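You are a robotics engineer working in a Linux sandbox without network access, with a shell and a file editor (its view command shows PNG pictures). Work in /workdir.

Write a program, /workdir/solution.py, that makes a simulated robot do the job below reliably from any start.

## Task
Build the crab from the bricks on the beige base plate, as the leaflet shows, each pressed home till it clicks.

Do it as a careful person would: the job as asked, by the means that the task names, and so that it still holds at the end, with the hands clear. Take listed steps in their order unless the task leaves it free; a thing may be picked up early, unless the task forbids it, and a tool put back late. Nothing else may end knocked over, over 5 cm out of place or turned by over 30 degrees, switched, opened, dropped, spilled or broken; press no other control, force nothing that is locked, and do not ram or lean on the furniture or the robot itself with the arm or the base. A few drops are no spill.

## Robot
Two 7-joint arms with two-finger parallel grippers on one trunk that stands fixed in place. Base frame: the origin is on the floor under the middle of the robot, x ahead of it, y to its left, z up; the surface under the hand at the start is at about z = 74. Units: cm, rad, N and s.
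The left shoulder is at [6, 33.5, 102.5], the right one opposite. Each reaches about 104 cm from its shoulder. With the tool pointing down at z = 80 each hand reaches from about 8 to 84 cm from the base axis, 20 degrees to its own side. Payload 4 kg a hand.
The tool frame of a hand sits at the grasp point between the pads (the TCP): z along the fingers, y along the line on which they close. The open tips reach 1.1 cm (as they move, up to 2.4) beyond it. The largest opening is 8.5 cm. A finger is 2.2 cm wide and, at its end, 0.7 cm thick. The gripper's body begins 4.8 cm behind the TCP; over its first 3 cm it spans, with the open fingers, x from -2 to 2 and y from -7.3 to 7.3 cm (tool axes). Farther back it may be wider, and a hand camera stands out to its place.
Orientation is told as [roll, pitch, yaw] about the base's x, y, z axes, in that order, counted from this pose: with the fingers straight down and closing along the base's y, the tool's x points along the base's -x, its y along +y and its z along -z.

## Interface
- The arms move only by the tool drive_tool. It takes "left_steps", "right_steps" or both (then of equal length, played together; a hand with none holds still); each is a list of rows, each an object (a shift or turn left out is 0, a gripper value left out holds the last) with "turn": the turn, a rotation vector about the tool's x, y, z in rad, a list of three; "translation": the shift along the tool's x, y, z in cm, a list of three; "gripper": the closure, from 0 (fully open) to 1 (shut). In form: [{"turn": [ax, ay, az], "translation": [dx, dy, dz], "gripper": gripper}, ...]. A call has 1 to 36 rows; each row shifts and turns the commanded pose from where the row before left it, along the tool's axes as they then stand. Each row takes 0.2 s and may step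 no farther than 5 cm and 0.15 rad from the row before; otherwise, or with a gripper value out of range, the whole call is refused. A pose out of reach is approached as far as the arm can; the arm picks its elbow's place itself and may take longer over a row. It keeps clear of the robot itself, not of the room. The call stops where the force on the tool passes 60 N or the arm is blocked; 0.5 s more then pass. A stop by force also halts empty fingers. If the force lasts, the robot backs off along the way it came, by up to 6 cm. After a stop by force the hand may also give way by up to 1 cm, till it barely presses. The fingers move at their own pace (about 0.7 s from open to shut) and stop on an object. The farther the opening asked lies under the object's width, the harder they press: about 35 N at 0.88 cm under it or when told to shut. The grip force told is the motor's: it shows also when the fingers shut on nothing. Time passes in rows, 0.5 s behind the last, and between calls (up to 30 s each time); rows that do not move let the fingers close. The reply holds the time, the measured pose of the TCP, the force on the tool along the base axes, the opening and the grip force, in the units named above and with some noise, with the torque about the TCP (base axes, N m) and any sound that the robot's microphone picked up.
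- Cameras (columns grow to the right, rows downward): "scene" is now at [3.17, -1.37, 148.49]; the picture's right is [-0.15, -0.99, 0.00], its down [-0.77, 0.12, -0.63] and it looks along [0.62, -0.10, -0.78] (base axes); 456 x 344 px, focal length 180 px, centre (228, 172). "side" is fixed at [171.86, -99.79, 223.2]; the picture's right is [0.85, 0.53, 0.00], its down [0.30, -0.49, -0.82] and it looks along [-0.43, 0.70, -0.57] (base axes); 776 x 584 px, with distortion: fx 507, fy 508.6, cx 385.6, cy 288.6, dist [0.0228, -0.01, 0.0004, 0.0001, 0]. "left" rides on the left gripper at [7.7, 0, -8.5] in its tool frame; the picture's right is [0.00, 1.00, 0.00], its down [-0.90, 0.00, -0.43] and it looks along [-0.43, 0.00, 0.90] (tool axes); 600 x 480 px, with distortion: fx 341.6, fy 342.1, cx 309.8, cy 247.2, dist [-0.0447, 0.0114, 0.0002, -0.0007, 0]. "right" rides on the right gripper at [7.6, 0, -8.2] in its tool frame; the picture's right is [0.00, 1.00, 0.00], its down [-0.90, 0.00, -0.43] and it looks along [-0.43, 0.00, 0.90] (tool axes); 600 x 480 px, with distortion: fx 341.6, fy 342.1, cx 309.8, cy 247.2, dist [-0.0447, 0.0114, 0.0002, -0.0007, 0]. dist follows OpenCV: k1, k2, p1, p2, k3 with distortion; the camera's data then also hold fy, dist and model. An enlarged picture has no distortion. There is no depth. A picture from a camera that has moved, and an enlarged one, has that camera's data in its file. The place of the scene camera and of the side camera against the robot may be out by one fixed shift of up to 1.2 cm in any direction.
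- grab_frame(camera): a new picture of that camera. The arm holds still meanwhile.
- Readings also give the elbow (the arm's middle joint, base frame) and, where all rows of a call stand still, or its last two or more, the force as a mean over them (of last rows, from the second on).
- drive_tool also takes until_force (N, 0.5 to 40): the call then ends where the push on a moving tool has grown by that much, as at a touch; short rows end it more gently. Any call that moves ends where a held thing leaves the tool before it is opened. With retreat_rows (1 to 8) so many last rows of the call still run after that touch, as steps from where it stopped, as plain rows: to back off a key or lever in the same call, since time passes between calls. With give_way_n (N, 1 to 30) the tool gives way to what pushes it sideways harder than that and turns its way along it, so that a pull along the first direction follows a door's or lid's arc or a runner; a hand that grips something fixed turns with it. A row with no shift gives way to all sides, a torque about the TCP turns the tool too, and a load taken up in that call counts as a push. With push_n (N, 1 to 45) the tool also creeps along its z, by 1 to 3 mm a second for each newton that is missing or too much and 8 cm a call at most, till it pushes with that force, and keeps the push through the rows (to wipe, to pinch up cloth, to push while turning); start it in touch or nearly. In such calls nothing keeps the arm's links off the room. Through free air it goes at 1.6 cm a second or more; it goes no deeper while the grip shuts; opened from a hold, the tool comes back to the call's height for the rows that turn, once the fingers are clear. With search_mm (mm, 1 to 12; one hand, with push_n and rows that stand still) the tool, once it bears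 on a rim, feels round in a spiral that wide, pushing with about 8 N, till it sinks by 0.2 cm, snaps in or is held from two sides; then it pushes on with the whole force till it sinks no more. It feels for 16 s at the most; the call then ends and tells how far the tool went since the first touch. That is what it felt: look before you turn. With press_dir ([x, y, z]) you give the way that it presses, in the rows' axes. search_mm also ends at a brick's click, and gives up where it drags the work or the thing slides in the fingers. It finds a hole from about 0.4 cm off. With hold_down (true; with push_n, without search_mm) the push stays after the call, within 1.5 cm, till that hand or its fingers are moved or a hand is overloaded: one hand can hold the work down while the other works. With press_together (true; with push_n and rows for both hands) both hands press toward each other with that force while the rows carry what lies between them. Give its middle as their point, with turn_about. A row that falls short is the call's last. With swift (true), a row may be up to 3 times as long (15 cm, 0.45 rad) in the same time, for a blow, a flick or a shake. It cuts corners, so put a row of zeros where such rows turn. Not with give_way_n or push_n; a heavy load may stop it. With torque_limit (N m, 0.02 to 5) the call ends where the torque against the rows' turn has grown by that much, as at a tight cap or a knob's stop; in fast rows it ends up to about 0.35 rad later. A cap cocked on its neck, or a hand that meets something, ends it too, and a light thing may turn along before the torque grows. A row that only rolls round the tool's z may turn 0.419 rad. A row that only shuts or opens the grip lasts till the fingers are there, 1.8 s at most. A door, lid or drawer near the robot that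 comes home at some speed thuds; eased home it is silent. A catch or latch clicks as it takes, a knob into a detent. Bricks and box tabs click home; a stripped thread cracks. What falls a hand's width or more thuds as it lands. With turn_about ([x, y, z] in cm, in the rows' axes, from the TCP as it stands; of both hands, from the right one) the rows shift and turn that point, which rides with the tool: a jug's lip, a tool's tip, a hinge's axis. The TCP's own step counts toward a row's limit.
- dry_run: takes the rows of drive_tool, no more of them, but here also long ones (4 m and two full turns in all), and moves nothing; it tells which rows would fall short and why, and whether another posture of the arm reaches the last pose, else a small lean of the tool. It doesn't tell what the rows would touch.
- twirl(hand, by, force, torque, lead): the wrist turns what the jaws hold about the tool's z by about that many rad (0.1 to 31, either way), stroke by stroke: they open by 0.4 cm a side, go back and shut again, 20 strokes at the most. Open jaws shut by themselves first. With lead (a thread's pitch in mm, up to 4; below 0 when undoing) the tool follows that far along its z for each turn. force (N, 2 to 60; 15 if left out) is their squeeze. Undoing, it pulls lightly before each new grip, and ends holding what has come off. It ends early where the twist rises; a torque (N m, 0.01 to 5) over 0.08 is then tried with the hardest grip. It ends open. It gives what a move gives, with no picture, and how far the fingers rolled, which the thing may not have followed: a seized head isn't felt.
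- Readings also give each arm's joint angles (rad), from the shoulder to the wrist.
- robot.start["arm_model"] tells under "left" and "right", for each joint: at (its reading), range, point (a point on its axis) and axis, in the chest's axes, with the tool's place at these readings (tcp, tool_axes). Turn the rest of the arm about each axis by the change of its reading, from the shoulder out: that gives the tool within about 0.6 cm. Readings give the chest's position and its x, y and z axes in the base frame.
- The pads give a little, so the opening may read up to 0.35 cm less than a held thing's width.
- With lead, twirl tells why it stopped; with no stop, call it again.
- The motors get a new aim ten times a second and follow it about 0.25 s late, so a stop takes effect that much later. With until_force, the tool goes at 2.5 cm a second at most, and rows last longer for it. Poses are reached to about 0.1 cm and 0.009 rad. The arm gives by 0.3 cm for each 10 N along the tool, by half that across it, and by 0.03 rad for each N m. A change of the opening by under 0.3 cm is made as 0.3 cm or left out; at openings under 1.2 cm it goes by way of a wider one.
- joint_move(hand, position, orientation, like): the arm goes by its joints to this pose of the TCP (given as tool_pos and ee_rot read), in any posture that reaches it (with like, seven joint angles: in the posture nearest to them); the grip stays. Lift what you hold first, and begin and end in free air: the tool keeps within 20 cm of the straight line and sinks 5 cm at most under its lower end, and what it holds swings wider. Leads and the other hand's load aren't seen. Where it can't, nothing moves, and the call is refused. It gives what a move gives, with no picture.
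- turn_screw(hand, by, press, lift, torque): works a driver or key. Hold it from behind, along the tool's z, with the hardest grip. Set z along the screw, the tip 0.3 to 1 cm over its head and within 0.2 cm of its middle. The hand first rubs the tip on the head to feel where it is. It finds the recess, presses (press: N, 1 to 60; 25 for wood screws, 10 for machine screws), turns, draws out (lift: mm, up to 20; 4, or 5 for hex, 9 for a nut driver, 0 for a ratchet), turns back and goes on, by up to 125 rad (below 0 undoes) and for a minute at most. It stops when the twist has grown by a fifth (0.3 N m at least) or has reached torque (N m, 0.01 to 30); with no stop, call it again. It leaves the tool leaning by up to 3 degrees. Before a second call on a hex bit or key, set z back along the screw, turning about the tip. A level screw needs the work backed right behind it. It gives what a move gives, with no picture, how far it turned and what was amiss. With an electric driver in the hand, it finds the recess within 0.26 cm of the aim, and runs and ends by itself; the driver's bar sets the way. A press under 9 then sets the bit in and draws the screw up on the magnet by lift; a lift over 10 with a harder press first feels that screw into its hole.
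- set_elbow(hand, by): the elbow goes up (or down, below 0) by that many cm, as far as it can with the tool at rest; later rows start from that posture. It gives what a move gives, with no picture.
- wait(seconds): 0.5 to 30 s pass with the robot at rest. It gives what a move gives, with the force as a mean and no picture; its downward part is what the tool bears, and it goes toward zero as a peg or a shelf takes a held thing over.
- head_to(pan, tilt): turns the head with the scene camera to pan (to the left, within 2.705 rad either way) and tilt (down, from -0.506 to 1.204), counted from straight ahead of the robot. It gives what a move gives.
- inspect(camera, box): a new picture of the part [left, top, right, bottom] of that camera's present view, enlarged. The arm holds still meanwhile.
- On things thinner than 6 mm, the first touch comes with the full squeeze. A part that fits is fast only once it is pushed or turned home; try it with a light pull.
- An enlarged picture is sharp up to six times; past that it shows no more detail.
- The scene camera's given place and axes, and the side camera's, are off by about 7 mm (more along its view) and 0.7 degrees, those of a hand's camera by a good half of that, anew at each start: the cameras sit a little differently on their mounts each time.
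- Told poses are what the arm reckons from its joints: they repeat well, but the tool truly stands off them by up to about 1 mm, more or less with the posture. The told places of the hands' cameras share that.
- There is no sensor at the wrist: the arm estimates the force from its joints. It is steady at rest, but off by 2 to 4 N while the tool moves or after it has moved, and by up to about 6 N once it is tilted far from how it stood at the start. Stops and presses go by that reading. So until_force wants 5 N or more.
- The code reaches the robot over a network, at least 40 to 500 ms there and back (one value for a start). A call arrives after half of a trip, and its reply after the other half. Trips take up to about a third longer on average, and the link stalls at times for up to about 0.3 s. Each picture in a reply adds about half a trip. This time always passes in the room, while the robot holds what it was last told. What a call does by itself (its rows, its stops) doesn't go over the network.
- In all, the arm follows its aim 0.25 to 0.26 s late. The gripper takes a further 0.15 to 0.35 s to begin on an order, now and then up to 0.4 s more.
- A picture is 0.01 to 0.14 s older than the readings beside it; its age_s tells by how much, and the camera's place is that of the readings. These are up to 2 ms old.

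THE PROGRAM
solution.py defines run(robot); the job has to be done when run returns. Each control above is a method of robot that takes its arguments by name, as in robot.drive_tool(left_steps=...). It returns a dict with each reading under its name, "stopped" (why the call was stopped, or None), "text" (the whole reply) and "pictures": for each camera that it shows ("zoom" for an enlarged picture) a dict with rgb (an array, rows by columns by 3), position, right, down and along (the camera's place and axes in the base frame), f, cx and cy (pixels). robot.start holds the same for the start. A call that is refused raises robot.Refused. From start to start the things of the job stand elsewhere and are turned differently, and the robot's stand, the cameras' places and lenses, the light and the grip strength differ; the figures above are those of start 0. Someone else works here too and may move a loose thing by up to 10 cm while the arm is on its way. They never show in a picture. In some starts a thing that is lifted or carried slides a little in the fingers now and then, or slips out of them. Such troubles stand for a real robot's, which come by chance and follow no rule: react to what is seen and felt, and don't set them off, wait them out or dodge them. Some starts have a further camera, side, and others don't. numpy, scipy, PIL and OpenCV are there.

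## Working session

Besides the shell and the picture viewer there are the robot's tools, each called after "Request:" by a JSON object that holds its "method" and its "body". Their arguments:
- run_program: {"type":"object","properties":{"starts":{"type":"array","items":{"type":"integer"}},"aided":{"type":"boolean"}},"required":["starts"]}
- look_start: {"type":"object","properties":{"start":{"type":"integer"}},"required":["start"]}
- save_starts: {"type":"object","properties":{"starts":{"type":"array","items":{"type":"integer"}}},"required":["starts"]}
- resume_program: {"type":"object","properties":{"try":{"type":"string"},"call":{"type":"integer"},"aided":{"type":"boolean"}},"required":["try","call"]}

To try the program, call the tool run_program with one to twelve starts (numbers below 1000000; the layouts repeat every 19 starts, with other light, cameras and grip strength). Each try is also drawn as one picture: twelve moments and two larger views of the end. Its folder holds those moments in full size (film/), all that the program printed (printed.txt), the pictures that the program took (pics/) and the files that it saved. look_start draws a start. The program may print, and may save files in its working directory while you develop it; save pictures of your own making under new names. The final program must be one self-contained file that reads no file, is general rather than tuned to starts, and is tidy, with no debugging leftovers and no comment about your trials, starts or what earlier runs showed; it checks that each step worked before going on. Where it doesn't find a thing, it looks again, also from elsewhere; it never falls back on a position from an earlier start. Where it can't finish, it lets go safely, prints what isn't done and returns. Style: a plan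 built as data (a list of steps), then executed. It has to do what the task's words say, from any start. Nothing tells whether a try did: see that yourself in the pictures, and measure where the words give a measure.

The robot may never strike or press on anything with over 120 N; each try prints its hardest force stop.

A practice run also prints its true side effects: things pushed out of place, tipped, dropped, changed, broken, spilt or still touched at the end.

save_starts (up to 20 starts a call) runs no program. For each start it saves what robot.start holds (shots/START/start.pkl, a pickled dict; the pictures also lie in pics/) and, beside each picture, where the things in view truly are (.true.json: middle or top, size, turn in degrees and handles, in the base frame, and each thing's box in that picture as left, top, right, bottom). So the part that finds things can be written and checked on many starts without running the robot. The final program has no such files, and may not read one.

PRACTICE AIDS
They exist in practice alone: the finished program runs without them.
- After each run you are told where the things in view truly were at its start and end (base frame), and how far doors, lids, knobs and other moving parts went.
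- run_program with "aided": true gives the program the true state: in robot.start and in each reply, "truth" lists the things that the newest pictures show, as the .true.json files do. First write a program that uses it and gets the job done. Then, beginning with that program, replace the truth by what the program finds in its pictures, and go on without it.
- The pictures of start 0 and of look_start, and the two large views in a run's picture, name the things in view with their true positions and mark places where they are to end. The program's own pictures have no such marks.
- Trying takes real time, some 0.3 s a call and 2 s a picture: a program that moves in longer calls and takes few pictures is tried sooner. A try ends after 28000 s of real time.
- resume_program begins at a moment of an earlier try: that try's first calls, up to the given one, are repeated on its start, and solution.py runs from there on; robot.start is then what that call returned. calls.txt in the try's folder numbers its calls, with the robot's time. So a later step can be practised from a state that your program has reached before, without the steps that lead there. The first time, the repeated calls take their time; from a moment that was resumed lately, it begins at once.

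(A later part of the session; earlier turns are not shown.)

```bash
cd /workdir && cat src/1_model.py src/4_scene.py src/5_grips.py
```

```text
"""Builds the brick crab on the beige base plate, step by step as the leaflet shows.

The hand cameras find the bricks by colour and measure them by fitting their edges. The arm
nearer to the plate builds; the other one fetches the bricks that the first cannot reach.
Lengths are in cm, angles in rad, forces in N; a pose is a 4 x 4 matrix in the base frame.
"""
import contextlib
import itertools
from collections import namedtuple

import cv2
import numpy as np
from scipy.optimize import least_squares
from scipy.spatial import ConvexHull
from scipy.spatial.transform import Rotation

# ------------------------------------------------------------------ geometry

UP = np.array([0.0, 0.0, 1.0])


def pose(position=(0, 0, 0), rotation=np.eye(3)):
    T = np.eye(4)
    T[:3, :3], T[:3, 3] = rotation, position
    return T


def turn(vector):
    return Rotation.from_rotvec(vector).as_matrix()


def turn_vector(rotation):
    return Rotation.from_matrix(rotation).as_rotvec()


def flat(x, y, z, yaw):
    return pose((x, y, z), turn((0, 0, yaw)))


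def yaw_of(T):
    return np.arctan2(T[1, 0], T[0, 0])


def tilt_of(T):
    return np.arccos(np.clip(T[2, 2], -1, 1))


def wrap(angle, period=2 * np.pi):
    return (angle + period / 2) % period - period / 2


def apply(T, points):
    return np.asarray(points) @ T[:3, :3].T + T[:3, 3]


def shifted(T, vector):
    return pose(T[:3, 3] + vector, T[:3, :3])


def at_height(T, z):
    return shifted(T, (z - T[2, 3]) * UP)


def nudged(T, step):
    """T after a shift step[:3] and a turn step[3:] about its own origin, along the base axes."""
    return pose(T[:3, 3] + step[:3], turn(step[3:]) @ T[:3, :3])


def step_between(A, B):
    return np.r_[B[:3, 3] - A[:3, 3], turn_vector(B[:3, :3] @ A[:3, :3].T)]


def apart(A, B):
    return np.linalg.norm(A[:2, 3] - B[:2, 3])


# ------------------------------------------------------------------ the bricks

PITCH, BRICK_H, PLATE_H, TOE_H, PLAY = 1.6, 1.92, 0.64, 0.64, 0.02
STUD_H, STUD_R, BORE_R, TUBE_R, WALL = 0.42, 0.465, 0.29, 0.66, 0.31
OTHER, TABLE, RED, ORANGE, BEIGE, WHITE, BLACK, UNSEEN = range(8)


class Shape:
    """A convex body with hollow studs on top and tubes below, its origin in the middle of its underside."""

    def __init__(self, corners, studs, tubes=()):
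        self.corners = np.array(corners, float)
        self.size = self.corners.max(axis=0) + STUD_H * UP
        self.radius = np.linalg.norm(self.corners[:, :2], axis=1).max()
        self.studs = np.array([(x, y, self.size[2]) for x, y in studs])
        ring = np.array([(np.cos(a), np.sin(a), 0) for a in np.arange(16) * np.pi / 8])
        self.outer = np.vstack([self.corners] + [stud + STUD_R * ring[::2] for stud in self.studs])
        self.outer = self.outer[ConvexHull(self.outer).vertices]
        self.hull = hull = ConvexHull(self.corners)
        self.planes = np.unique(hull.equations.round(6), axis=0)
        # Samples along all edges: point, direction, and the normals of the two faces that meet.
        samples = []
        for i, face in enumerate(hull.simplices):
            for k, j in enumerate(hull.neighbors[i]):
                normals = hull.equations[[i, j], :3]
                if i < j and normals[0] @ normals[1] < 0.9999:
                    a, b = self.corners[np.delete(face, k)]
                    length = np.linalg.norm(b - a)
                    count = max(1, int(length / 0.15))
                    samples += [(a + (b - a) * (n + 0.5) / count, (b - a) / length, *normals) for n in range(count)]
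        self.body_samples = len(samples)
        samples += [(point - WALL * (a + b + UP), tangent, -UP, -(a + b + UP)) for point, tangent, a, b in samples[::2]
                    if point[2] < 0.01 and abs(point @ tangent) < self.size @ abs(tangent) - WALL]
        circles = [(stud, UP, STUD_R, BORE_R) for stud in self.studs] + [((x, y, 0), -UP, TUBE_R, STUD_R) for x, y in tubes]
        samples += [(centre + radius * out, np.cross(UP, out), face, side * out)
                    for centre, face, *radii in circles for radius, side in zip(radii, (1, -1)) for out in ring]
        self.points, self.tangents, self.face1, self.face2 = np.array(samples).transpose(1, 0, 2)

    def skin(self, random, count):
        """Points strewn over the body's faces, with their normals and the area that each stands for."""
        triangles = self.corners[self.hull.simplices]
        areas = np.linalg.norm(np.cross(*(triangles[:, 1:] - triangles[:, :1]).transpose(1, 0, 2)), axis=1) / 2
        faces = np.searchsorted(np.cumsum(areas), (np.arange(count) + 0.5) / count * areas.sum())
        points = (random.dirichlet((1, 1, 1), count)[..., None] * triangles[faces]).sum(axis=1)
        return points, self.hull.equations[faces, :3], np.full(count, areas.sum() / count)


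def block(nx, ny, height=BRICK_H, sloped=False):
    """A brick of nx by ny studs; a sloped one falls toward +x and keeps one row of studs."""
    hx, hy = nx * PITCH / 2 - PLAY, ny * PITCH / 2 - PLAY
    top = [(PITCH - nx * PITCH / 2, height), (hx, TOE_H)] if sloped else [(hx, height)]
    side = [(-hx, 0), (-hx, height), *top, (hx, 0)]
    studs = [((i - (nx - 1) / 2) * PITCH, (j - (ny - 1) / 2) * PITCH)
             for i in range(1 if sloped else nx) for j in range(ny)]
    tubes = [((i - nx / 2) * PITCH, (j - ny / 2) * PITCH) for i in range(1, nx) for j in range(1, ny) if height == BRICK_H]
    return Shape([(x, y, z) for x, z in side for y in (-hy, hy)], studs, tubes)


def cylinder():
    r = PITCH / 2 - PLAY
    return Shape([(r * np.cos(a), r * np.sin(a), z) for a in np.arange(32) * np.pi / 16 for z in (0, BRICK_H)], [(0, 0)])


# period: the least turn about z after which the brick looks the same; hold: where along x it is gripped.
Kind = namedtuple('Kind', 'name colour shape period hold')
PLATE = Kind('beige base plate', BEIGE, block(12, 10, PLATE_H), np.pi, 0)
HAND_OVER = Kind('place for handing over', TABLE, block(6, 6), np.pi, 0)
WHITE_2X4 = Kind('white 2x4 brick', WHITE, block(4, 2), np.pi, 0)
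WHITE_2X2 = Kind('white 2x2 brick', WHITE, block(2, 2), np.pi / 2, 0)
ORANGE_2X4 = Kind('orange 2x4 brick', ORANGE, block(4, 2), np.pi, 0)
ORANGE_SLOPE = Kind('orange 2x2 sloped brick', ORANGE, block(2, 2, sloped=True), 2 * np.pi, -0.3)
RED_2X4 = Kind('red 2x4 brick', RED, block(4, 2), np.pi, 0)
RED_2X6 = Kind('red 2x6 brick', RED, block(6, 2), np.pi, 0)
RED_LONG_SLOPE = Kind('red 2x3 sloped brick', RED, block(3, 2, sloped=True), 2 * np.pi, -0.6)
RED_WIDE_SLOPE = Kind('red 2x4 sloped brick', RED, block(2, 4, sloped=True), 2 * np.pi, -0.25)
BLACK_ROUND = Kind('black round brick', BLACK, cylinder(), np.pi / 6, 0)
KINDS = [WHITE_2X4, WHITE_2X2, ORANGE_2X4, ORANGE_SLOPE, RED_2X4, RED_2X6, RED_LONG_SLOPE, RED_WIDE_SLOPE, BLACK_ROUND]

# ------------------------------------------------------------------ the plan

# Columns count from the left and rows from the front of the leaflet's view from above. facing is
# the way a brick's x points. A brick that goes right beside a neighbour is held by its studs.
Step = namedtuple('Step', 'number kind columns rows layer facing by_studs', defaults=[False])
RIGHT, BACK, LEFT, FRONT = 0, np.pi / 2, np.pi, -np.pi / 2
PLAN = [
    Step(2, WHITE_2X4, (4, 7), (8, 9), 0, RIGHT),
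    Step(2, WHITE_2X4, (4, 7), (4, 5), 0, RIGHT),
    Step(3, RED_LONG_SLOPE, (1, 3), (8, 9), 0, LEFT),
    Step(3, RED_LONG_SLOPE, (1, 3), (4, 5), 0, LEFT),
    Step(4, RED_LONG_SLOPE, (8, 10), (8, 9), 0, RIGHT),
    Step(4, RED_LONG_SLOPE, (8, 10), (4, 5), 0, RIGHT),
    Step(5, ORANGE_2X4, (2, 3), (0, 3), 0, BACK),
    Step(5, ORANGE_2X4, (8, 9), (0, 3), 0, BACK),
    Step(6, ORANGE_SLOPE, (2, 3), (0, 1), 1, FRONT),
    Step(6, ORANGE_SLOPE, (8, 9), (0, 1), 1, FRONT),
    Step(7, RED_2X6, (5, 6), (4, 9), 1, BACK),
    Step(8, RED_2X6, (3, 4), (4, 9), 1, BACK, by_studs=True),
    Step(8, RED_2X6, (7, 8), (4, 9), 1, BACK, by_studs=True),
    Step(9, RED_2X4, (5, 6), (6, 9), 2, BACK),
    Step(10, RED_WIDE_SLOPE, (3, 4), (6, 9), 2, LEFT),
    Step(10, RED_WIDE_SLOPE, (7, 8), (6, 9), 2, RIGHT),
    Step(11, WHITE_2X2, (3, 4), (4, 5), 2, BACK),
    Step(11, WHITE_2X2, (7, 8), (4, 5), 2, BACK),
    Step(12, BLACK_ROUND, (4, 4), (4, 4), 3, BACK),
    Step(12, BLACK_ROUND, (7, 7), (4, 4), 3, BACK),
]


def seat_of(step):
    """The pose of a step's brick on the plate."""
    return flat((np.mean(step.columns) - 5.5) * PITCH, (np.mean(step.rows) - 4.5) * PITCH,
                PLATE_H + step.layer * BRICK_H, step.facing)


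def open_side(step, built):
    """The way (plate axes) that leads off the bricks which the step's brick will touch sideways."""
    way = np.zeros(3)
    for other in (s for s in built if s.layer == step.layer):
        spans = (step.columns, other.columns), (step.rows, other.rows)
        gaps = [max(a[0] - b[1], b[0] - a[1]) for a, b in spans]
        if max(gaps) == 1:
            for axis in (0, 1):
                if gaps[axis] == 1:
                    way[axis] += np.sign(spans[axis][0][0] - spans[axis][1][0])
    return np.sign(way)

# ------------------------------------------------------------------ what is where

MAP_CELL = 0.5


def gap(points, thing):
    """The least distance from the points to the box about a thing; below 0 inside it."""
    half = thing.kind.shape.size * (1, 1, 0.5)
    outside = abs(apply(np.linalg.inv(thing.pose), points) - half[2] * UP) - half
    return (np.linalg.norm(np.maximum(outside, 0), axis=1) + np.minimum(outside.max(axis=1), 0)).min()


def footprint(thing, margin=0.0):
    """Points all over the ground that a thing covers."""
    xs, ys = (np.linspace(-h, h, int(2 * h) + 2) for h in thing.kind.shape.size[:2] + margin)
    return apply(thing.pose, [(x, y, 0) for x in xs for y in ys])


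def map_cells(points):
    return (np.asarray(points)[..., :2] - AREA_LOW) / MAP_CELL


def map_spots(mask):
    return AREA_LOW + MAP_CELL * np.argwhere(mask)[:, ::-1]


def look_up(grid, points):
    cells = np.clip(np.rint(map_cells(points)).astype(int), 0, np.array(grid.shape[::-1]) - 1)
    return grid[cells[..., 1], cells[..., 0]]


def distances_to(mask):
    return np.minimum(cv2.distanceTransform((~mask).astype(np.uint8), cv2.DIST_L2, 5) * MAP_CELL, 20)


def opened(mask, size):
    return cv2.morphologyEx(mask.astype(np.uint8), cv2.MORPH_OPEN, np.ones((size, size))) > 0


class Scene:
    """What the cameras have shown so far: the work, the loose bricks and the bare table."""

    def __init__(self):
        self.work, self.built, self.bricks = None, [], []
        self.searched = []                                                       # places where a stray was not
        self.table = np.zeros((AREA_SIZE[::-1] / MAP_CELL).astype(int), bool)    # seen bare, or under a known thing
        self.top = self.table.copy()                                             # all within the table's edges
        self.to_low = self.to_tall = distances_to(self.table)

    def parts(self):
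        return alone(PLATE) + [Thing(step.kind, seat_of(step)) for step in self.built]

    def work_things(self):
        return [] if self.work is None else placed(self.parts(), self.work)

    def things(self):
        return self.work_things() + self.bricks

    def bricks_of(self, kind):
        return [brick for brick in self.bricks if brick.kind is kind]

    def forget(self, brick):
        self.bricks = [other for other in self.bricks if other is not brick]

    def update(self, view, z, held=()):
        """Takes in a view; returns the things that it showed."""
        seen = []
        work = find_work(view, self.parts(), z, self.work, held)
        if work is not None and view.shows(apply(work, PLATE.shape.studs)).mean() > 0.4:
            self.work = work
            seen.append(Thing(PLATE, work))
        self.chart_table(view, z, self.work_things() if seen else [])
        found = [brick for brick in find_bricks(view, z, [*self.work_things(), *held]) if look_up(self.top, brick.pose[:3, 3])]
        kept = [brick for brick in self.bricks if all(gap(footprint(brick) + UP, new) > 0 for new in found)
                and suitability(view, [brick])[0] > -0.2]
        self.bricks = kept + found
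        self.chart_table(view, z, found)
        return seen + found

    def chart_table(self, view, z, things):
        """Whatever amid the table top is neither table nor a known thing counts as an obstacle."""
        chart = Chart(view, z, AREA_LOW, AREA_SIZE, MAP_CELL)
        self.table |= opened(chart.labels == TABLE, 3)
        for thing in things:
            self.table |= grown(filled(chart.cells(thing), self.table.shape), 1)
        _, index, stats, _ = cv2.connectedComponentsWithStats(self.table.astype(np.uint8))
        if len(stats) > 1:
            self.top = filled(np.argwhere(index == 1 + stats[1:, cv2.CC_STAT_AREA].argmax())[:, ::-1], index.shape)
            obstacles = self.top & ~self.table
            self.to_low, self.to_tall = distances_to(opened(obstacles, 5)), distances_to(opened(obstacles, 15))

    def clearance(self, points, z, but=None):
        """How near these points of a hand come to anything on the table."""
        gaps = [gap(points, thing) for thing in self.things()
                if thing is not but and np.linalg.norm(thing.pose[:2, 3] - points[0, :2]) < 30]
        return min(*gaps, look_up(self.to_tall, points).min(), look_up(self.to_low, points[points[:, 2] < z + 3]).min(initial=9))

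    def free_room(self, things):
        """For each map cell: how far it lies from these things, obstacles and the table's edge."""
        taken = ~cv2.morphologyEx(self.table.astype(np.uint8), cv2.MORPH_CLOSE, np.ones((5, 5))).astype(bool)
        for thing in things:
            taken |= filled(map_cells(footprint(thing)), taken.shape)
        return distances_to(taken)

    def odd_place(self, views, colour, z):
        """Where the views show most of a colour that no known thing accounts for; None if there is no such place."""
        marks = [(unexplained(view, colour, self.things()) > 0.9).astype(np.uint8) for view in views]
        votes = sum(Chart(view, z + 1, AREA_LOW, AREA_SIZE, MAP_CELL, mark).labels == 1 for view, mark in zip(views, marks))
        votes = cv2.blur((votes * self.table).astype(np.float32), (5, 5))
        spots = [spot for spot in map_spots(votes > 0.15) if all(np.linalg.norm(spot - old[:2]) > 4 for old in self.searched)]
        return np.r_[spots[look_up(votes, spots).argmax()], z] if spots else None

    def top_along(self, A, B, margin):
        """The height of the tallest thing that a hand passes within a margin between two poses."""
        path = np.linspace(A[:3, 3], B[:3, 3], 30)
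        return max((thing.pose[2, 3] + thing.kind.shape.size[2] for thing in self.things()
                    if gap(np.c_[path[:, :2], np.full(30, thing.pose[2, 3])], thing) < margin), default=-np.inf)


def calibrate(views, sightings, z):
    """The camera's true pose on its mount, such that all views agree on where the things stand.

    sightings holds, for each view, the things that it showed.
    """
    things, marks = [], []
    for view, seen in zip(views, sightings):
        for thing in seen:
            shape = thing.kind.shape
            T = fit([view], alone(thing.kind), thing.pose, level(1, 0.5, 0.02, 0.1), blockers=[t for t in seen if t is not thing]).pose
            index = next((i for i, other in enumerate(things) if other.kind is thing.kind and apart(other.pose, T) < 2.5), len(things))
            if index == len(things):
                things.append(Thing(thing.kind, T))
            twist = yaw_of(things[index].pose) - yaw_of(T)
            T = T @ flat(0, 0, 0, twist if thing.kind is BLACK_ROUND else twist - wrap(twist, thing.kind.period))
            points = np.vstack([shape.outer[::1 + len(shape.outer) // 8], shape.studs[::3]])
            points = points[view.shows(apply(T, points))]
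            marks.append((view, index, points, view.project(apply(T, points))[0]))
    counts = np.bincount([index for _, index, _, _ in marks], minlength=1)
    if sum(len(points) for _, index, points, _ in marks if counts[index] > 1) < 60:
        return None

    def misfit(x):
        correction, places = nudged(np.eye(4), x[:6]), x[6:].reshape(-1, 3)
        errors = [view.project(apply(flat(*places[index, :2], z, places[index, 2]), points), view.told @ correction)[0] - uv
                  for view, index, points, uv in marks]
        return np.r_[np.concatenate(errors).ravel(), x[:3] / 0.5, x[3:6] / 0.007]

    guess = np.concatenate([np.zeros(6)] + [np.r_[T[:2, 3], yaw_of(T)] for _, T in things])
    return nudged(np.eye(4), least_squares(misfit, guess, loss='soft_l1', x_scale='jac').x[:6])
# ------------------------------------------------------------------ gripping

TIP_HEIGHT = 0.7      # of the fingertips over the underside of a gripped brick
FINGER_PLAY = 1.3     # by which the open fingers are wider than what they are to grip
LOOK_BACK = 9.0       # how far a hand stands off a brick to look at it
LEANS = (-0.62, 1.2)  # how far a hand can lean over the table; above 0 its camera is on the upper side

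# tool: the hand's pose; brick: the brick's pose that goes with it; width: of what is gripped.
Grip = namedtuple('Grip', 'tool brick width')


def hand_points(width):
    """Points (tool axes) on the parts of a hand that may meet something beside a brick."""
    tip, half = tip_length(width), width / 2
    corners = np.array([(0, 0), (0.75, 0), (1.4, -1.2), (1.9, -3.5), (4.0, -4.0)]) + (half, tip)
    outline = np.vstack([np.linspace(a, b, 4) for a, b in zip(corners, corners[1:])])
    fingers = [(x, side * y, z) for x in (-1.1, 0, 1.1) for side in (1, -1) for y, z in outline]
    camera = [(x, y, -6.5) for x in (5, 8, 11) for y in (-2.5, 0, 2.5)]
    body = [(x, y, z) for z, r in ((-4.8, 2), (-8, 4), (-12, 4.6), (-16, 4.6)) for x in (-r, r) for y in (-3, 0, 3)]
    return np.array(fingers + camera + body)


def hold_pose(kind, spin, by_studs=False, slide=0.0):
    """The tool's pose in a brick's axes, and the width that it grips."""
    width = PITCH + 2 * STUD_R if by_studs else 2 * kind.shape.size[int(abs(np.cos(spin)) > 0.5)]
    height = BRICK_H + 0.1 if by_studs else TIP_HEIGHT
    return upright(kind.hold + slide, 0, height + tip_length(width), spin), width


def press_places(kind):
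    """Where the shut fingertips press a brick (its axes): over its middle first, then toward either end."""
    x, y, top = kind.shape.size
    if kind is RED_LONG_SLOPE:
        return list(np.array([(1.1, 0, BRICK_H - 0.33), (1.8, 0, BRICK_H - 0.61), (-1.4, 0, top)]))
    middle = np.array([kind.shape.studs[:, 0].mean() / 2, 0, top])
    along = np.array([x - PITCH, 0, 0] if x > y else [0, y - PITCH, 0]).clip(0)
    return [middle, middle + along, middle - along]


def likenesses(brick):
    """The poses at which a brick looks just as it lies."""
    return [brick.pose @ flat(0, 0, 0, yaw) for yaw in np.arange(0, 2 * np.pi - 0.01, brick.kind.period)]


def backed(tool, by):
    return tool @ pose((0, 0, -by))


def leaned(hand, grip):
    """The grip with the fingers leant outward as far as the arm needs to reach it; None if it cannot."""
    tip = tip_length(grip.width)
    point, axis = apply(grip.tool, (0, 0, tip)), np.cross(hand.outward(grip.tool[:3, 3]), UP)
    for lean in np.arange(0, 0.7, 0.02):
        rotation = turn(lean * axis) @ grip.tool[:3, :3]
        dip = ((grip.width + FINGER_PLAY) / 2 + 0.75) * abs(rotation[2, 1]) + 1.1 * abs(rotation[2, 0])
        tool = backed(pose(point + max(0, hand.table + dip + 0.1 - point[2]) * UP, rotation), tip)
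        if min(hand.slack(tool), hand.slack(backed(tool, LOOK_BACK))) > 0:
            return grip._replace(tool=tool) if hand.reaches(tool) else None
    return None


def resting(held):
    """The tool's pose over a spot on the table that sets the held brick down as upright as the hand can lean.

    A brick that is gripped by its top and bottom is stood on its end, from where it can be righted.
    """
    up = held.pose[:3, 2]
    if abs(up[1]) > 0.7:
        up = held.pose[:3, 0] * np.sign(held.pose[0, 0] - held.pose[2, 0])
    lean = np.arctan2(up[0], -up[2])
    if LEANS[0] < lean < LEANS[1] and abs(held.pose[1, 2]) < 0.7:
        return np.linalg.inv(held.pose)
    tool = FINGERS_DOWN @ pose(rotation=turn((0, np.clip(lean, *LEANS), 0)))
    points = apply(tool @ held.pose, held.kind.shape.outer)
    return shifted(tool, -np.r_[points[:, :2].mean(axis=0), points[:, 2].min()])


def righting_grips(brick):
    """Grips on a brick in any attitude, with costs: low if they hold well and then leave the brick upright."""
    kind, shape, T = brick.kind, brick.kind.shape, brick.pose
    if kind is BLACK_ROUND:
        T = T @ flat(0, 0, 0, np.arctan2(-T[2, 0], T[2, 1]))
    skin, normals, areas = shape.skin(np.random.default_rng(0), 800)
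    for axis, sign, lean in itertools.product(range(3), (1, -1), (LEANS[0], -0.3, 0, 0.3)):
        y, width = sign * T[:3, axis], shape.size[axis] * (2 if axis < 2 else 1)
        if abs(y[2]) > 0.65 or width > MAX_WIDTH - FINGER_PLAY:
            continue
        x = np.cross(UP, y) / np.linalg.norm(y[:2])
        centred = pose(apply(T, shape.size * UP / 2), np.c_[x, y, np.cross(x, y)] @ turn((0, lean, 0)))
        for aside, depth in itertools.product((-2.4, -1.2, -0.6, 0, 0.6, 1.2, 2.4), (-1.0, -0.4, 0.2, 0.8)):
            tool = centred @ pose((aside, 0, depth - tip_length(width)))
            held = Thing(kind, np.linalg.inv(tool) @ T)
            points = apply(held.pose, skin)
            under_pad = (abs(points[:, 0]) < 1.0) & (points[:, 2] < tip_length(width) - 0.1)
            hold = min(areas[under_pad & (side * normals[:, axis] > 0.85)].sum() for side in (1, -1))
            rest = resting(held)
            if hold > 0.5 and apply(rest, hand_points(width + FINGER_PLAY))[:, 2].min() > 0.2:
                after = rest @ held.pose
                askew = tilt_of(after) + 1.5 * (tilt_of(after) > 0.7) + (axis == 2) * (1 + 5 * abs(after[2, 1]))
                awkward = 0.5 * abs(lean) + abs(y[2]) + 0.3 * (1 + rest[2, 2]) + 0.15 * abs(aside)
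                yield askew + awkward - 0.4 * min(hold, 2.5), Grip(tool, T, width)
```

```bash
cd /workdir && cat src/2_vision.py
```

```text
# ------------------------------------------------------------------ seeing

# How well each pixel label (in the order OTHER ... UNSEEN) suits a thing of a given colour.
SUITS = {RED: (0.3, -1.5, 1, 0, -0.5, 0, -0.3, 0),
         ORANGE: (0.3, -1.5, 0, 1, 0.7, 0, -0.5, 0),
         BEIGE: (0.3, -1.5, 0, 0.3, 1, 0.6, 0, 0),
         WHITE: (0.5, -1, 0, -0.3, 0.3, 1, -0.3, 0),
         BLACK: (0.5, -0.3, -0.5, -0.5, -0.5, -0.2, 1, 0)}
AREA_LOW, AREA_SIZE = np.array([35.0, -75.0]), np.array([80.0, 140.0])
Thing = namedtuple('Thing', 'kind pose')


def label(smooth):
    """Sorts the pixels by colour, with the turquoise table top as the measure of light."""
    hue, sat, val = cv2.split(cv2.cvtColor(smooth, cv2.COLOR_RGB2HSV))
    hue = (hue + 60) % 360 - 60
    teal = (abs(hue - 180) < 35) & (sat > 0.15) & (val > 60)
    table_sat, table_val = (np.median(sat[teal]), np.median(val[teal])) if teal.sum() > 500 else (0.35, 170)
    labels = np.full(hue.shape, OTHER, np.uint8)
    labels[(sat < 0.25) & (val > 0.55 * table_val)] = WHITE
    labels[(abs(hue - 180) < 32) & (sat > 0.55 * table_sat)] = TABLE
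    labels[(hue > 38) & (hue < 100) & (sat > 0.15)] = BEIGE
    labels[(hue > 12) & (hue <= 38) & (sat > 0.25)] = ORANGE
    labels[(hue <= 12) & (sat > 0.2)] = RED
    labels[(val < 0.3 * table_val) & (sat * val < 0.1 * table_val)] = BLACK
    return labels


def filled(points, shape):
    """A mask of the convex hull of these (column, row) points."""
    mask = np.zeros(shape, np.uint8)
    hull = cv2.convexHull(np.clip(points, -1e4, 1e4).astype(np.float32))
    cv2.fillConvexPoly(mask, np.rint(hull * 16).astype(np.int32), 1, shift=4)
    return mask > 0


def grown(mask, by):
    return cv2.dilate(mask.astype(np.uint8), np.ones((2 * by + 1, 2 * by + 1))) > 0


class View:
    """A picture without distortion from a hand camera."""

    def __init__(self, picture, mount, correction, hand_hulls):
        axes = np.array([picture['right'], picture['down'], picture['along']]).T
        self.told = pose(picture['position'], Rotation.from_matrix(axes).as_matrix())
        self.camera = self.told @ correction
        self.eye = self.camera[:3, 3]
        self.tool = self.told @ np.linalg.inv(mount)
        self.f, self.centre = picture['f'], np.array([picture['cx'], picture['cy']])
        self.smooth = cv2.GaussianBlur(picture['rgb'].astype(np.float32), (0, 0), 0.8)
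        self.labels = label(self.smooth)
        self.covered = np.any([self.mask(apply(self.tool, hull)) for hull in hand_hulls], axis=0)
        self.labels[self.covered] = UNSEEN

    def project(self, points, camera=None):
        camera = self.camera if camera is None else camera
        local = (np.asarray(points) - camera[:3, 3]) @ camera[:3, :3]
        depth = np.maximum(local[..., 2], 0.1)
        return local[..., :2] / depth[..., None] * self.f + self.centre, depth

    def mask(self, points):
        return filled(self.project(points)[0], self.smooth.shape[:2])

    def silhouette(self, thing):
        return self.mask(apply(thing.pose, thing.kind.shape.outer))

    def shows(self, points):
        """Which of these points lie in the picture and clear of the hand."""
        uv, _ = self.project(points)
        inside = (uv > 3).all(axis=1) & (uv < np.array(self.covered.shape[::-1]) - 4).all(axis=1)
        inside[inside] = ~self.covered[uv[inside, 1].astype(int), uv[inside, 0].astype(int)]
        return inside


class Chart:
    """A view's labels laid out on a level plane."""

    def __init__(self, view, z, low, size, cell, labels=None):
        self.view, self.z, self.low, self.cell = view, z, np.array(low), cell
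        rows, columns = np.mgrid[:int(size[1] / cell), :int(size[0] / cell)]
        uv, _ = view.project(np.dstack([low[0] + columns * cell, low[1] + rows * cell, np.full(rows.shape, z)]))
        self.labels = cv2.remap(view.labels if labels is None else labels, np.clip(uv, -9, 9999).astype(np.float32),
                                None, cv2.INTER_NEAREST, borderValue=UNSEEN)

    def cells(self, thing):
        """Where the lines of sight through a thing's corners meet the chart."""
        points, eye = apply(thing.pose, thing.kind.shape.outer), self.view.eye
        spots = eye[:2] + (points[:, :2] - eye[:2]) * ((eye[2] - self.z) / (eye[2] - points[:, 2]))[:, None]
        return (spots - self.low) / self.cell

    def placings(self, parts, guesses):
        """Slides each guessed pose to where the parts' colours suit best; the best come first."""
        scores = {kind.colour: np.array(SUITS[kind.colour], np.float32)[self.labels] for kind, _ in parts}
        found = []
        for T in guesses:
            outlines = [self.cells(thing) for thing in placed(parts, T)]
            corner = np.floor(np.vstack(outlines).min(axis=0))
            stamp = np.zeros(np.ceil(np.vstack(outlines).max(axis=0) - corner)[::-1].astype(int) + 1, np.uint8)
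            for (kind, _), outline in zip(parts, outlines):
                stamp[filled(outline - corner, stamp.shape)] = kind.colour
            if np.all(np.less_equal(stamp.shape, self.labels.shape)):
                total = sum(cv2.matchTemplate(score, (stamp == colour).astype(np.float32), cv2.TM_CCORR)
                            for colour, score in scores.items())
                _, value, _, at = cv2.minMaxLoc(total)
                found.append((value, shifted(T, np.r_[(at - corner) * self.cell, 0])))
        return [T for _, T in sorted(found, key=lambda item: -item[0])]


def alone(kind):
    return [Thing(kind, np.eye(4))]


def placed(parts, T):
    return [Thing(kind, T @ place) for kind, place in parts]


def hidden(eye, points, thing):
    """Which points the thing's body hides from the eye."""
    inverse, planes = np.linalg.inv(thing.pose), thing.kind.shape.planes
    start = apply(inverse, eye)
    height = planes[:, :3] @ start + planes[:, 3] + 0.02
    rate = (apply(inverse, points) - start) @ planes[:, :3].T
    crossing = -height / np.where(rate == 0, 1e-9, rate)
    enter = np.where(rate < 0, crossing, 0).max(axis=1)
    leave = np.where(rate >= 0, crossing, 1).min(axis=1)
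    return enter < np.minimum(leave, 1)


class Edges:
    """The edges that a view should show of parts at the pose T, and the picture's gradients across them."""

    def __init__(self, view, parts, T, blockers, reach):
        things, samples = placed(parts, T), []
        for kind, W in things:
            shape = kind.shape
            sight = apply(np.linalg.inv(W), view.eye) - shape.points
            front1, front2 = (sight * shape.face1).sum(axis=1) > 0, (sight * shape.face2).sum(axis=1) > 0
            sharp = (shape.face1 * shape.face2).sum(axis=1) < 0.95
            keep = np.flatnonzero((front1 != front2) | (front1 & front2 & sharp))
            samples.append((apply(W, shape.points[keep]), shape.tangents[keep] @ W[:3, :3].T, keep < shape.body_samples))
        points, tangents, body = (np.concatenate(column) for column in zip(*samples))
        keep = view.shows(points)
        for thing in [*things, *blockers]:
            keep[keep] = ~hidden(view.eye, points[keep], thing)
        self.points, self.body, self.count = points[keep], body[keep], keep.sum()
        if self.count < 20:
            return
        self.uv, depth = view.project(self.points)
        along = view.project(self.points + 0.01 * tangents[keep])[0] - self.uv
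        normals = along[:, ::-1] * (1, -1) / np.maximum(np.linalg.norm(along, axis=1), 1e-9)[:, None]
        self.scale = view.f / depth
        slant = (normals * (self.uv - view.centre)).sum(axis=1) / view.f
        push = (np.c_[normals, -slant] * self.scale[:, None]) @ view.camera[:3, :3].T
        self.jacobian = np.c_[push, np.cross(self.points - T[:3, 3], push)]
        self.half = int(2 * (reach * self.scale.max() + 3))
        offsets = np.arange(-self.half - 1, self.half + 2) / 2
        grid = (self.uv[:, None] + offsets[:, None] * normals[:, None]).astype(np.float32)
        profile = cv2.remap(view.smooth, grid, None, cv2.INTER_CUBIC, borderMode=cv2.BORDER_REPLICATE)
        self.gradient = np.linalg.norm(profile[:, 2:] - profile[:, :-2], axis=2)

    def best_of(self, steps):
        """The pose step that lays the most samples on strong edges; outline and studs count alike."""
        strength = (self.gradient / (self.gradient + 12)).astype(np.float32)
        strength = cv2.GaussianBlur(strength, (0, 1), max(0.1 * np.median(self.scale), 1))
        rows = np.r_[np.flatnonzero(self.body)[::1 + self.body.sum() // 400],
                     np.flatnonzero(~self.body)[::1 + 2 * (self.count // 1500)]]
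        weights = np.where(self.body[rows], 1 / max(self.body[rows].sum(), 50), 1 / max((~self.body[rows]).sum(), 50))
        merits = [strength[rows, np.clip(np.rint(2 * chunk @ self.jacobian[rows].T).astype(int) + self.half, 0, 2 * self.half)] @ weights
                  for chunk in np.array_split(steps, 1 + len(steps) // 1000)]
        return steps[np.concatenate(merits).argmax()]

    def match(self, width):
        """For each sample: how many pixels off the nearest strong edge lies, and a weight from 0 to 1."""
        g = self.gradient
        offsets = np.arange(-self.half + 1, self.half) / 2
        peak = (g[:, 1:-1] >= g[:, :-2]) & (g[:, 1:-1] > g[:, 2:])
        spread = np.maximum(width * self.scale, 0.8)[:, None]
        merit = peak * g[:, 1:-1] / (g[:, 1:-1] + 8) * np.exp(-0.5 * (offsets / spread) ** 2)
        rows, best = np.arange(self.count), merit.argmax(axis=1)
        a, b, c = g[rows, best], g[rows, best + 1], g[rows, best + 2]
        return offsets[best] + 0.25 * np.clip((c - a) / np.maximum(2 * b - a - c, 1e-6), -1, 1), merit[rows, best]


# The mean weight of the body's edges, that of all edges, and the sum of all weights above what grain gives.
Fit = namedtuple('Fit', 'pose outline support evidence')
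SLIDE_AND_SPIN = np.eye(6)[[0, 1, 5]]


def fit(views, parts, T, leeway, reach=0.0, twist=0.0, blockers=(), ways=SLIDE_AND_SPIN):
    """Lays the parts' edges on those of the views, starting from T.

    It first tries shifts up to reach along the first two ways and turns up to twist about the third.
    leeway tells how far T may be off along and about its own axes.
    """
    start, axes = T, np.kron(np.eye(2), T[:3, :3])
    stiffness = axes @ np.diag(np.maximum(leeway, 1e-4) ** -2.0) @ axes.T
    if reach:
        sweep = twist * max(kind.shape.radius for kind, _ in parts)
        edges = Edges(views[0], parts, T, blockers, 1.5 * reach + sweep)
        if edges.count >= 20:
            shifts = np.linspace(-reach, reach, 2 * int(reach / 0.06) + 1)
            turns = np.linspace(-twist, twist, 2 * int(sweep / 0.08) + 1) if sweep > 0.08 else [0]
            T = nudged(T, edges.best_of(np.stack(np.meshgrid(shifts, shifts, turns), axis=-1).reshape(-1, 3) @ ways))
    for width in (0.1, 0.07, 0.05, 0.04, 0.04, 0.04):
        sets = [Edges(view, parts, T, blockers, 2.5 * width) for view in views]
        sets = [(edges.jacobian, edges.body, *edges.match(width)) for edges in sets if edges.count >= 20]
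        if not sets:
            return Fit(T, 0.0, 0.0, 0.0)
        jacobian, body, offset, weight = (np.concatenate(column) for column in zip(*sets))
        weighted = jacobian.T * weight / 4
        T = nudged(T, np.linalg.solve(weighted @ jacobian + stiffness, weighted @ offset - stiffness @ step_between(start, T)))
    return Fit(T, weight[body].sum() / max(body.sum(), 20), weight.mean(), (weight - 0.4).sum())


def level(sideways, height, tilt, yaw):
    """The leeway of a thing that stands level."""
    return sideways, sideways, height, tilt, tilt, yaw


def suitability(view, things):
    """How well the colours within the things' silhouettes suit them (1 at best), and the share unseen."""
    expected = np.zeros(view.labels.shape, np.uint8)
    for thing in things:
        expected[view.silhouette(thing)] = thing.kind.colour
    seen = (expected > 0) & (view.labels != UNSEEN)
    score = sum(np.array(SUITS[colour])[view.labels[seen & (expected == colour)]].sum() for colour in SUITS)
    corners = np.vstack([apply(thing.pose, thing.kind.shape.outer) for thing in things])
    return score / max(seen.sum(), 1), 1 - view.shows(corners).mean()


def find_work(view, parts, z, near=None, blockers=()):
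    """The pose of the plate with what is built on it, sought about the pose near; None if it is not in view."""
    labels = view.labels.copy()
    for thing in blockers:
        labels[grown(view.silhouette(thing), 3)] = UNSEEN
    if near is None:
        chart = Chart(view, z + PLATE_H, AREA_LOW, AREA_SIZE, 0.3, labels)
        near, yaws = flat(*view.tool[:2, 3], z, 0), np.arange(-np.pi, 0, 0.04)
    else:
        chart = Chart(view, z + PLATE_H, near[:2, 3] - 27, (54, 54), 0.25, labels)
        yaws = yaw_of(near) + np.arange(-0.6, 0.61, 0.04)
    guesses = chart.placings(parts, [flat(*near[:2, 3], z, yaw) for yaw in yaws])
    if not guesses:
        return None
    guess = chart.placings(parts, [nudged(guesses[0], np.array([0, 0, 0, 0, 0, a])) for a in np.linspace(-0.04, 0.04, 5)])[0]
    for reach in (0.6, 0.2):
        result = fit([view], parts, guess, level(1, 0.3, 0.01, 0.05), reach, reach / 20, blockers)
        guess = result.pose
    if result.outline > 0.45 and result.evidence > 30 and suitability(view, placed(parts, guess))[0] > 0.4:
        return guess
    return None


def find_bricks(view, z, known=()):
    """The upright bricks that lie on the table in full view, leaving out the known things."""
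    labels = view.labels.copy()
    for thing in known:
        labels[grown(view.silhouette(thing), 2) & (labels != UNSEEN)] = OTHER
    cell, found = 0.125, []
    whole = Chart(view, z + 1, AREA_LOW, AREA_SIZE, cell, labels)
    for colour in (RED, ORANGE, WHITE, BLACK):
        blobs = cv2.morphologyEx((whole.labels == colour).astype(np.uint8), cv2.MORPH_OPEN, np.ones((3, 3)))
        count, index, stats, _ = cv2.connectedComponentsWithStats(blobs)
        for i in range(1, count):
            x, y, w, h, area = stats[i]
            if (0.6 if colour == BLACK else 3) < area * cell ** 2 < 200:
                x0, y0 = max(x - 30, 0), max(y - 30, 0)
                blob = index[y0:y + h + 30, x0:x + w + 30] == i
                chart = Chart(view, z + 1, AREA_LOW + cell * np.array([x0, y0]), cell * np.array(blob.shape[::-1]), cell, labels)
                for brick in explain_blob(chart, blob, colour, z):
                    if all(apart(brick.pose, other.pose) > 1.4 for other in found):
                        found.append(brick)
    return found


def explain_blob(chart, blob, colour, z):
    """Takes bricks off a patch of colour, the best supported first, till none is left."""
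    view, bricks = chart.view, []
    around = grown(blob, 4)
    if (chart.labels[around & ~blob] == TABLE).mean() < 0.2:
        return bricks
    chart.labels[~grown(blob, 8) & (chart.labels == colour)] = TABLE
    while blob.sum() * chart.cell ** 2 > (0.6 if colour == BLACK else 6 if bricks else 3):
        middle = chart.low + np.argwhere(blob).mean(axis=0)[::-1] * chart.cell
        trials = []
        for kind in (k for k in KINDS if k.colour == colour):
            spins = kind is not BLACK_ROUND
            yaws = np.linspace(0, kind.period, max(1, int(kind.period * kind.shape.radius / 0.45)), endpoint=False)
            tried = []
            for T in chart.placings(alone(kind), [flat(*middle, z, yaw) for yaw in yaws]):
                if len(tried) < 4 and all(abs(wrap(yaw_of(T) - yaw, kind.period)) > 0.9 for yaw in tried):
                    tried.append(yaw_of(T))
                    result = fit([view], alone(kind), T, level(1, 0.1, 0.005, 0.3 * spins), 0.4, 0.15 * spins, bricks)
                    trials.append((result, Thing(kind, result.pose)))
        if not trials:
            break
        result, brick = max(trials, key=lambda trial: trial[0].evidence)
        suits, unseen = suitability(view, [brick])
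        if result.outline < 0.47 or result.support < (0.43 if colour == WHITE else 0.47) or unseen > 0.05 \
                or suits < (0.15 if colour == BLACK else 0.3):
            break
        bricks.append(brick)
        taken = filled(chart.cells(brick), blob.shape)
        chart.labels[taken] = UNSEEN
        rest = cv2.morphologyEx((blob & ~grown(taken, 2)).astype(np.uint8), cv2.MORPH_OPEN, np.ones((5, 5))) > 0
        if rest.sum() >= blob.sum():
            break
        blob = rest
    return bricks


def heights(things, low, cell, count, z):
    """A square map of the height at which something laid on the things would rest."""
    ys, xs = np.mgrid[:count, :count] * cell
    ground = np.full(xs.shape, z, np.float32)
    for kind, T in things:
        local = apply(np.linalg.inv(T), np.dstack([xs + low[0], ys + low[1], np.full(xs.shape, T[2, 3])]))
        roofs = kind.shape.planes[kind.shape.planes[:, 2] > 0.1]
        top = (-(local[..., :2] @ roofs[:, :2].T + roofs[:, 3]) / roofs[:, 2]).min(axis=2)
        top += STUD_H * (top > kind.shape.size[2] - STUD_H - 0.01)
        ground = np.where((abs(local[..., :2]) < kind.shape.size[:2] - 0.2).all(axis=2), np.maximum(ground, T[2, 3] + top), ground)
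    return ground


def unexplained(view, colour, known):
    """A score for each pixel: above 0 where it has the colour, though no known thing accounts for it."""
    score = np.array(SUITS[colour], np.float32)[view.labels]
    for thing in known:
        inside = grown(view.silhouette(thing), 1)
        suits = np.array(SUITS[thing.kind.colour], np.float32)[view.labels]
        score[inside & (suits >= score)] = -0.5 if thing.kind is PLATE else 0 if thing.kind.colour == colour else -0.3
    return score


def find_stray(views, kind, near, known, z):
    """A brick that rests in any attitude near a place; None if nothing there looks like it.

    Many trial poses, each let down on the known things, climb toward the best match of colours and
    edges in all views; the best of them, also turned over, are then fitted exactly.
    """
    shape, random = kind.shape, np.random.default_rng(0)
    cell, count = 0.15, 240
    low = near[:2] - cell * count / 2
    ground = heights(known, low, cell, count, z)
    middle = shape.size * UP / 2
    rim = np.r_[:shape.body_samples:max(1, shape.body_samples // 90), shape.body_samples:len(shape.points):8]
    skin, normals, areas = shape.skin(random, 90)
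    pictures = []
    for view in views:
        gx, gy = (cv2.Sobel(view.smooth, cv2.CV_32F, *order) / 8 for order in ((1, 0), (0, 1)))
        tensor = np.dstack([(gx * gx).sum(axis=2), (gx * gy).sum(axis=2), (gy * gy).sum(axis=2)])
        tensor /= (tensor[..., 0] + tensor[..., 2] + 60)[..., None]
        layers = np.dstack([unexplained(view, kind.colour, known), tensor * ~view.covered[..., None]])
        pictures.append(np.pad(cv2.GaussianBlur(layers, (0, 0), 1.2), ((1, 1), (1, 1), (0, 0))))

    def judge(xy, rotations):
        """The middles of the trial bricks once let down, and their merits."""
        def turned(vectors):
            return vectors.astype(np.float32) @ rotations.transpose(0, 2, 1).astype(np.float32)

        def read(view, picture, points):
            uv = np.clip(np.rint(view.project(points)[0]).astype(int) + 1, 0, np.array(picture.shape[1::-1]) - 1)
            return picture[uv[..., 1], uv[..., 0]]

        edge, faces = turned(shape.points[rim] - middle), turned(normals)
        cells = np.clip(np.rint((edge[..., :2] + (xy - low)[:, None]) / cell).astype(int), 0, count - 1)
        centres = np.c_[xy, (ground[cells[..., 1], cells[..., 0]] - edge[..., 2]).max(axis=1)]
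        edge, surface = edge + centres[:, None], turned(skin - middle) + centres[:, None]
        merit = 0
        for view, picture in zip(views, pictures):
            sight = (view.eye - centres) / np.linalg.norm(view.eye - centres, axis=1)[:, None]
            merit += (np.maximum(faces @ sight[..., None], 0)[..., 0] * read(view, picture, surface)[..., 0]) @ areas
            local = (sight[:, None] @ rotations)[:, 0]
            front1, front2 = local @ shape.face1[rim].T > 0, local @ shape.face2[rim].T > 0
            shown = front1 | (front2 & (rim < shape.body_samples))
            along = view.project(edge + 0.01 * turned(shape.tangents[rim]))[0] - view.project(edge)[0]
            tx, ty = np.moveaxis(along / (np.linalg.norm(along, axis=2)[..., None] + 1e-9), 2, 0)
            _, xx, xy_, yy = np.moveaxis(read(view, picture, edge), 2, 0)
            merit += (shown * (ty * ty * xx - 2 * tx * ty * xy_ + tx * tx * yy - 0.15)).mean(axis=1) * areas.sum() * 0.6
        return centres, merit

    def judge_all(xy, turns):
        results = [judge(xy[i:i + 1500], turns[i:i + 1500].as_matrix()) for i in range(0, len(xy), 1500)]
        return (np.concatenate(column) for column in zip(*results))

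    trials = 24000
    lying = Rotation.concatenate([Rotation.align_vectors([-UP], [plane[:3]])[0] for plane in shape.planes] + [Rotation.identity()] * 3)
    turns = Rotation.from_rotvec(random.normal(0, 0.4, (trials, 3)) * (random.random((trials, 1)) < 0.4)) * \
        Rotation.from_rotvec(random.uniform(-np.pi, np.pi, (trials, 1)) * UP) * lying[random.integers(len(lying), size=trials)]
    centres, merit = judge_all(near[:2] + random.normal(0, 3.5, (trials, 2)), turns)
    for spread, keep in zip(np.geomspace(0.7, 0.08, 14), np.geomspace(600, 60, 14).astype(int)):
        best = np.argsort(-merit)[:keep]
        parents = np.repeat(best, 6000 // keep)
        jolts = random.normal(0, spread, (len(parents), 5)) * (random.random((len(parents), 5)) < 0.6)
        jolts[::6000 // keep] = 0
        turns = Rotation.from_rotvec(jolts[:, 2:] / (shape.radius + 0.5)) * turns[parents]
        centres, merit = judge_all(centres[parents, :2] + jolts[:, :2], turns)
        winners = merit.reshape(keep, -1).argmax(axis=1) + np.arange(keep) * (6000 // keep)
        centres, merit, turns = centres[winners], merit[winners], turns[winners]

    starts = []
    for i in np.argsort(-merit):
        T = pose(centres[i], turns[i].as_matrix())
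        if len(starts) < 6 and all(np.linalg.norm(step_between(T, other)) > 0.5 for other in starts):
            starts.append(T)
    flips = [np.eye(3)] + [turn(np.pi * axis) for axis in np.eye(3)]
    results = [fit(views, alone(kind), T @ pose(rotation=flip) @ pose(-middle), (0.5, 0.5, 0.5, 0.15, 0.15, 0.15 * (kind is not BLACK_ROUND)),
                   blockers=known) for T in starts for flip in flips]
    result = max(results, key=lambda result: result.evidence)
    brick = Thing(kind, result.pose)
    suits = np.mean([suitability(view, [brick])[0] for view in views])
    return brick if result.outline > 0.45 and suits > 0.2 else None
```

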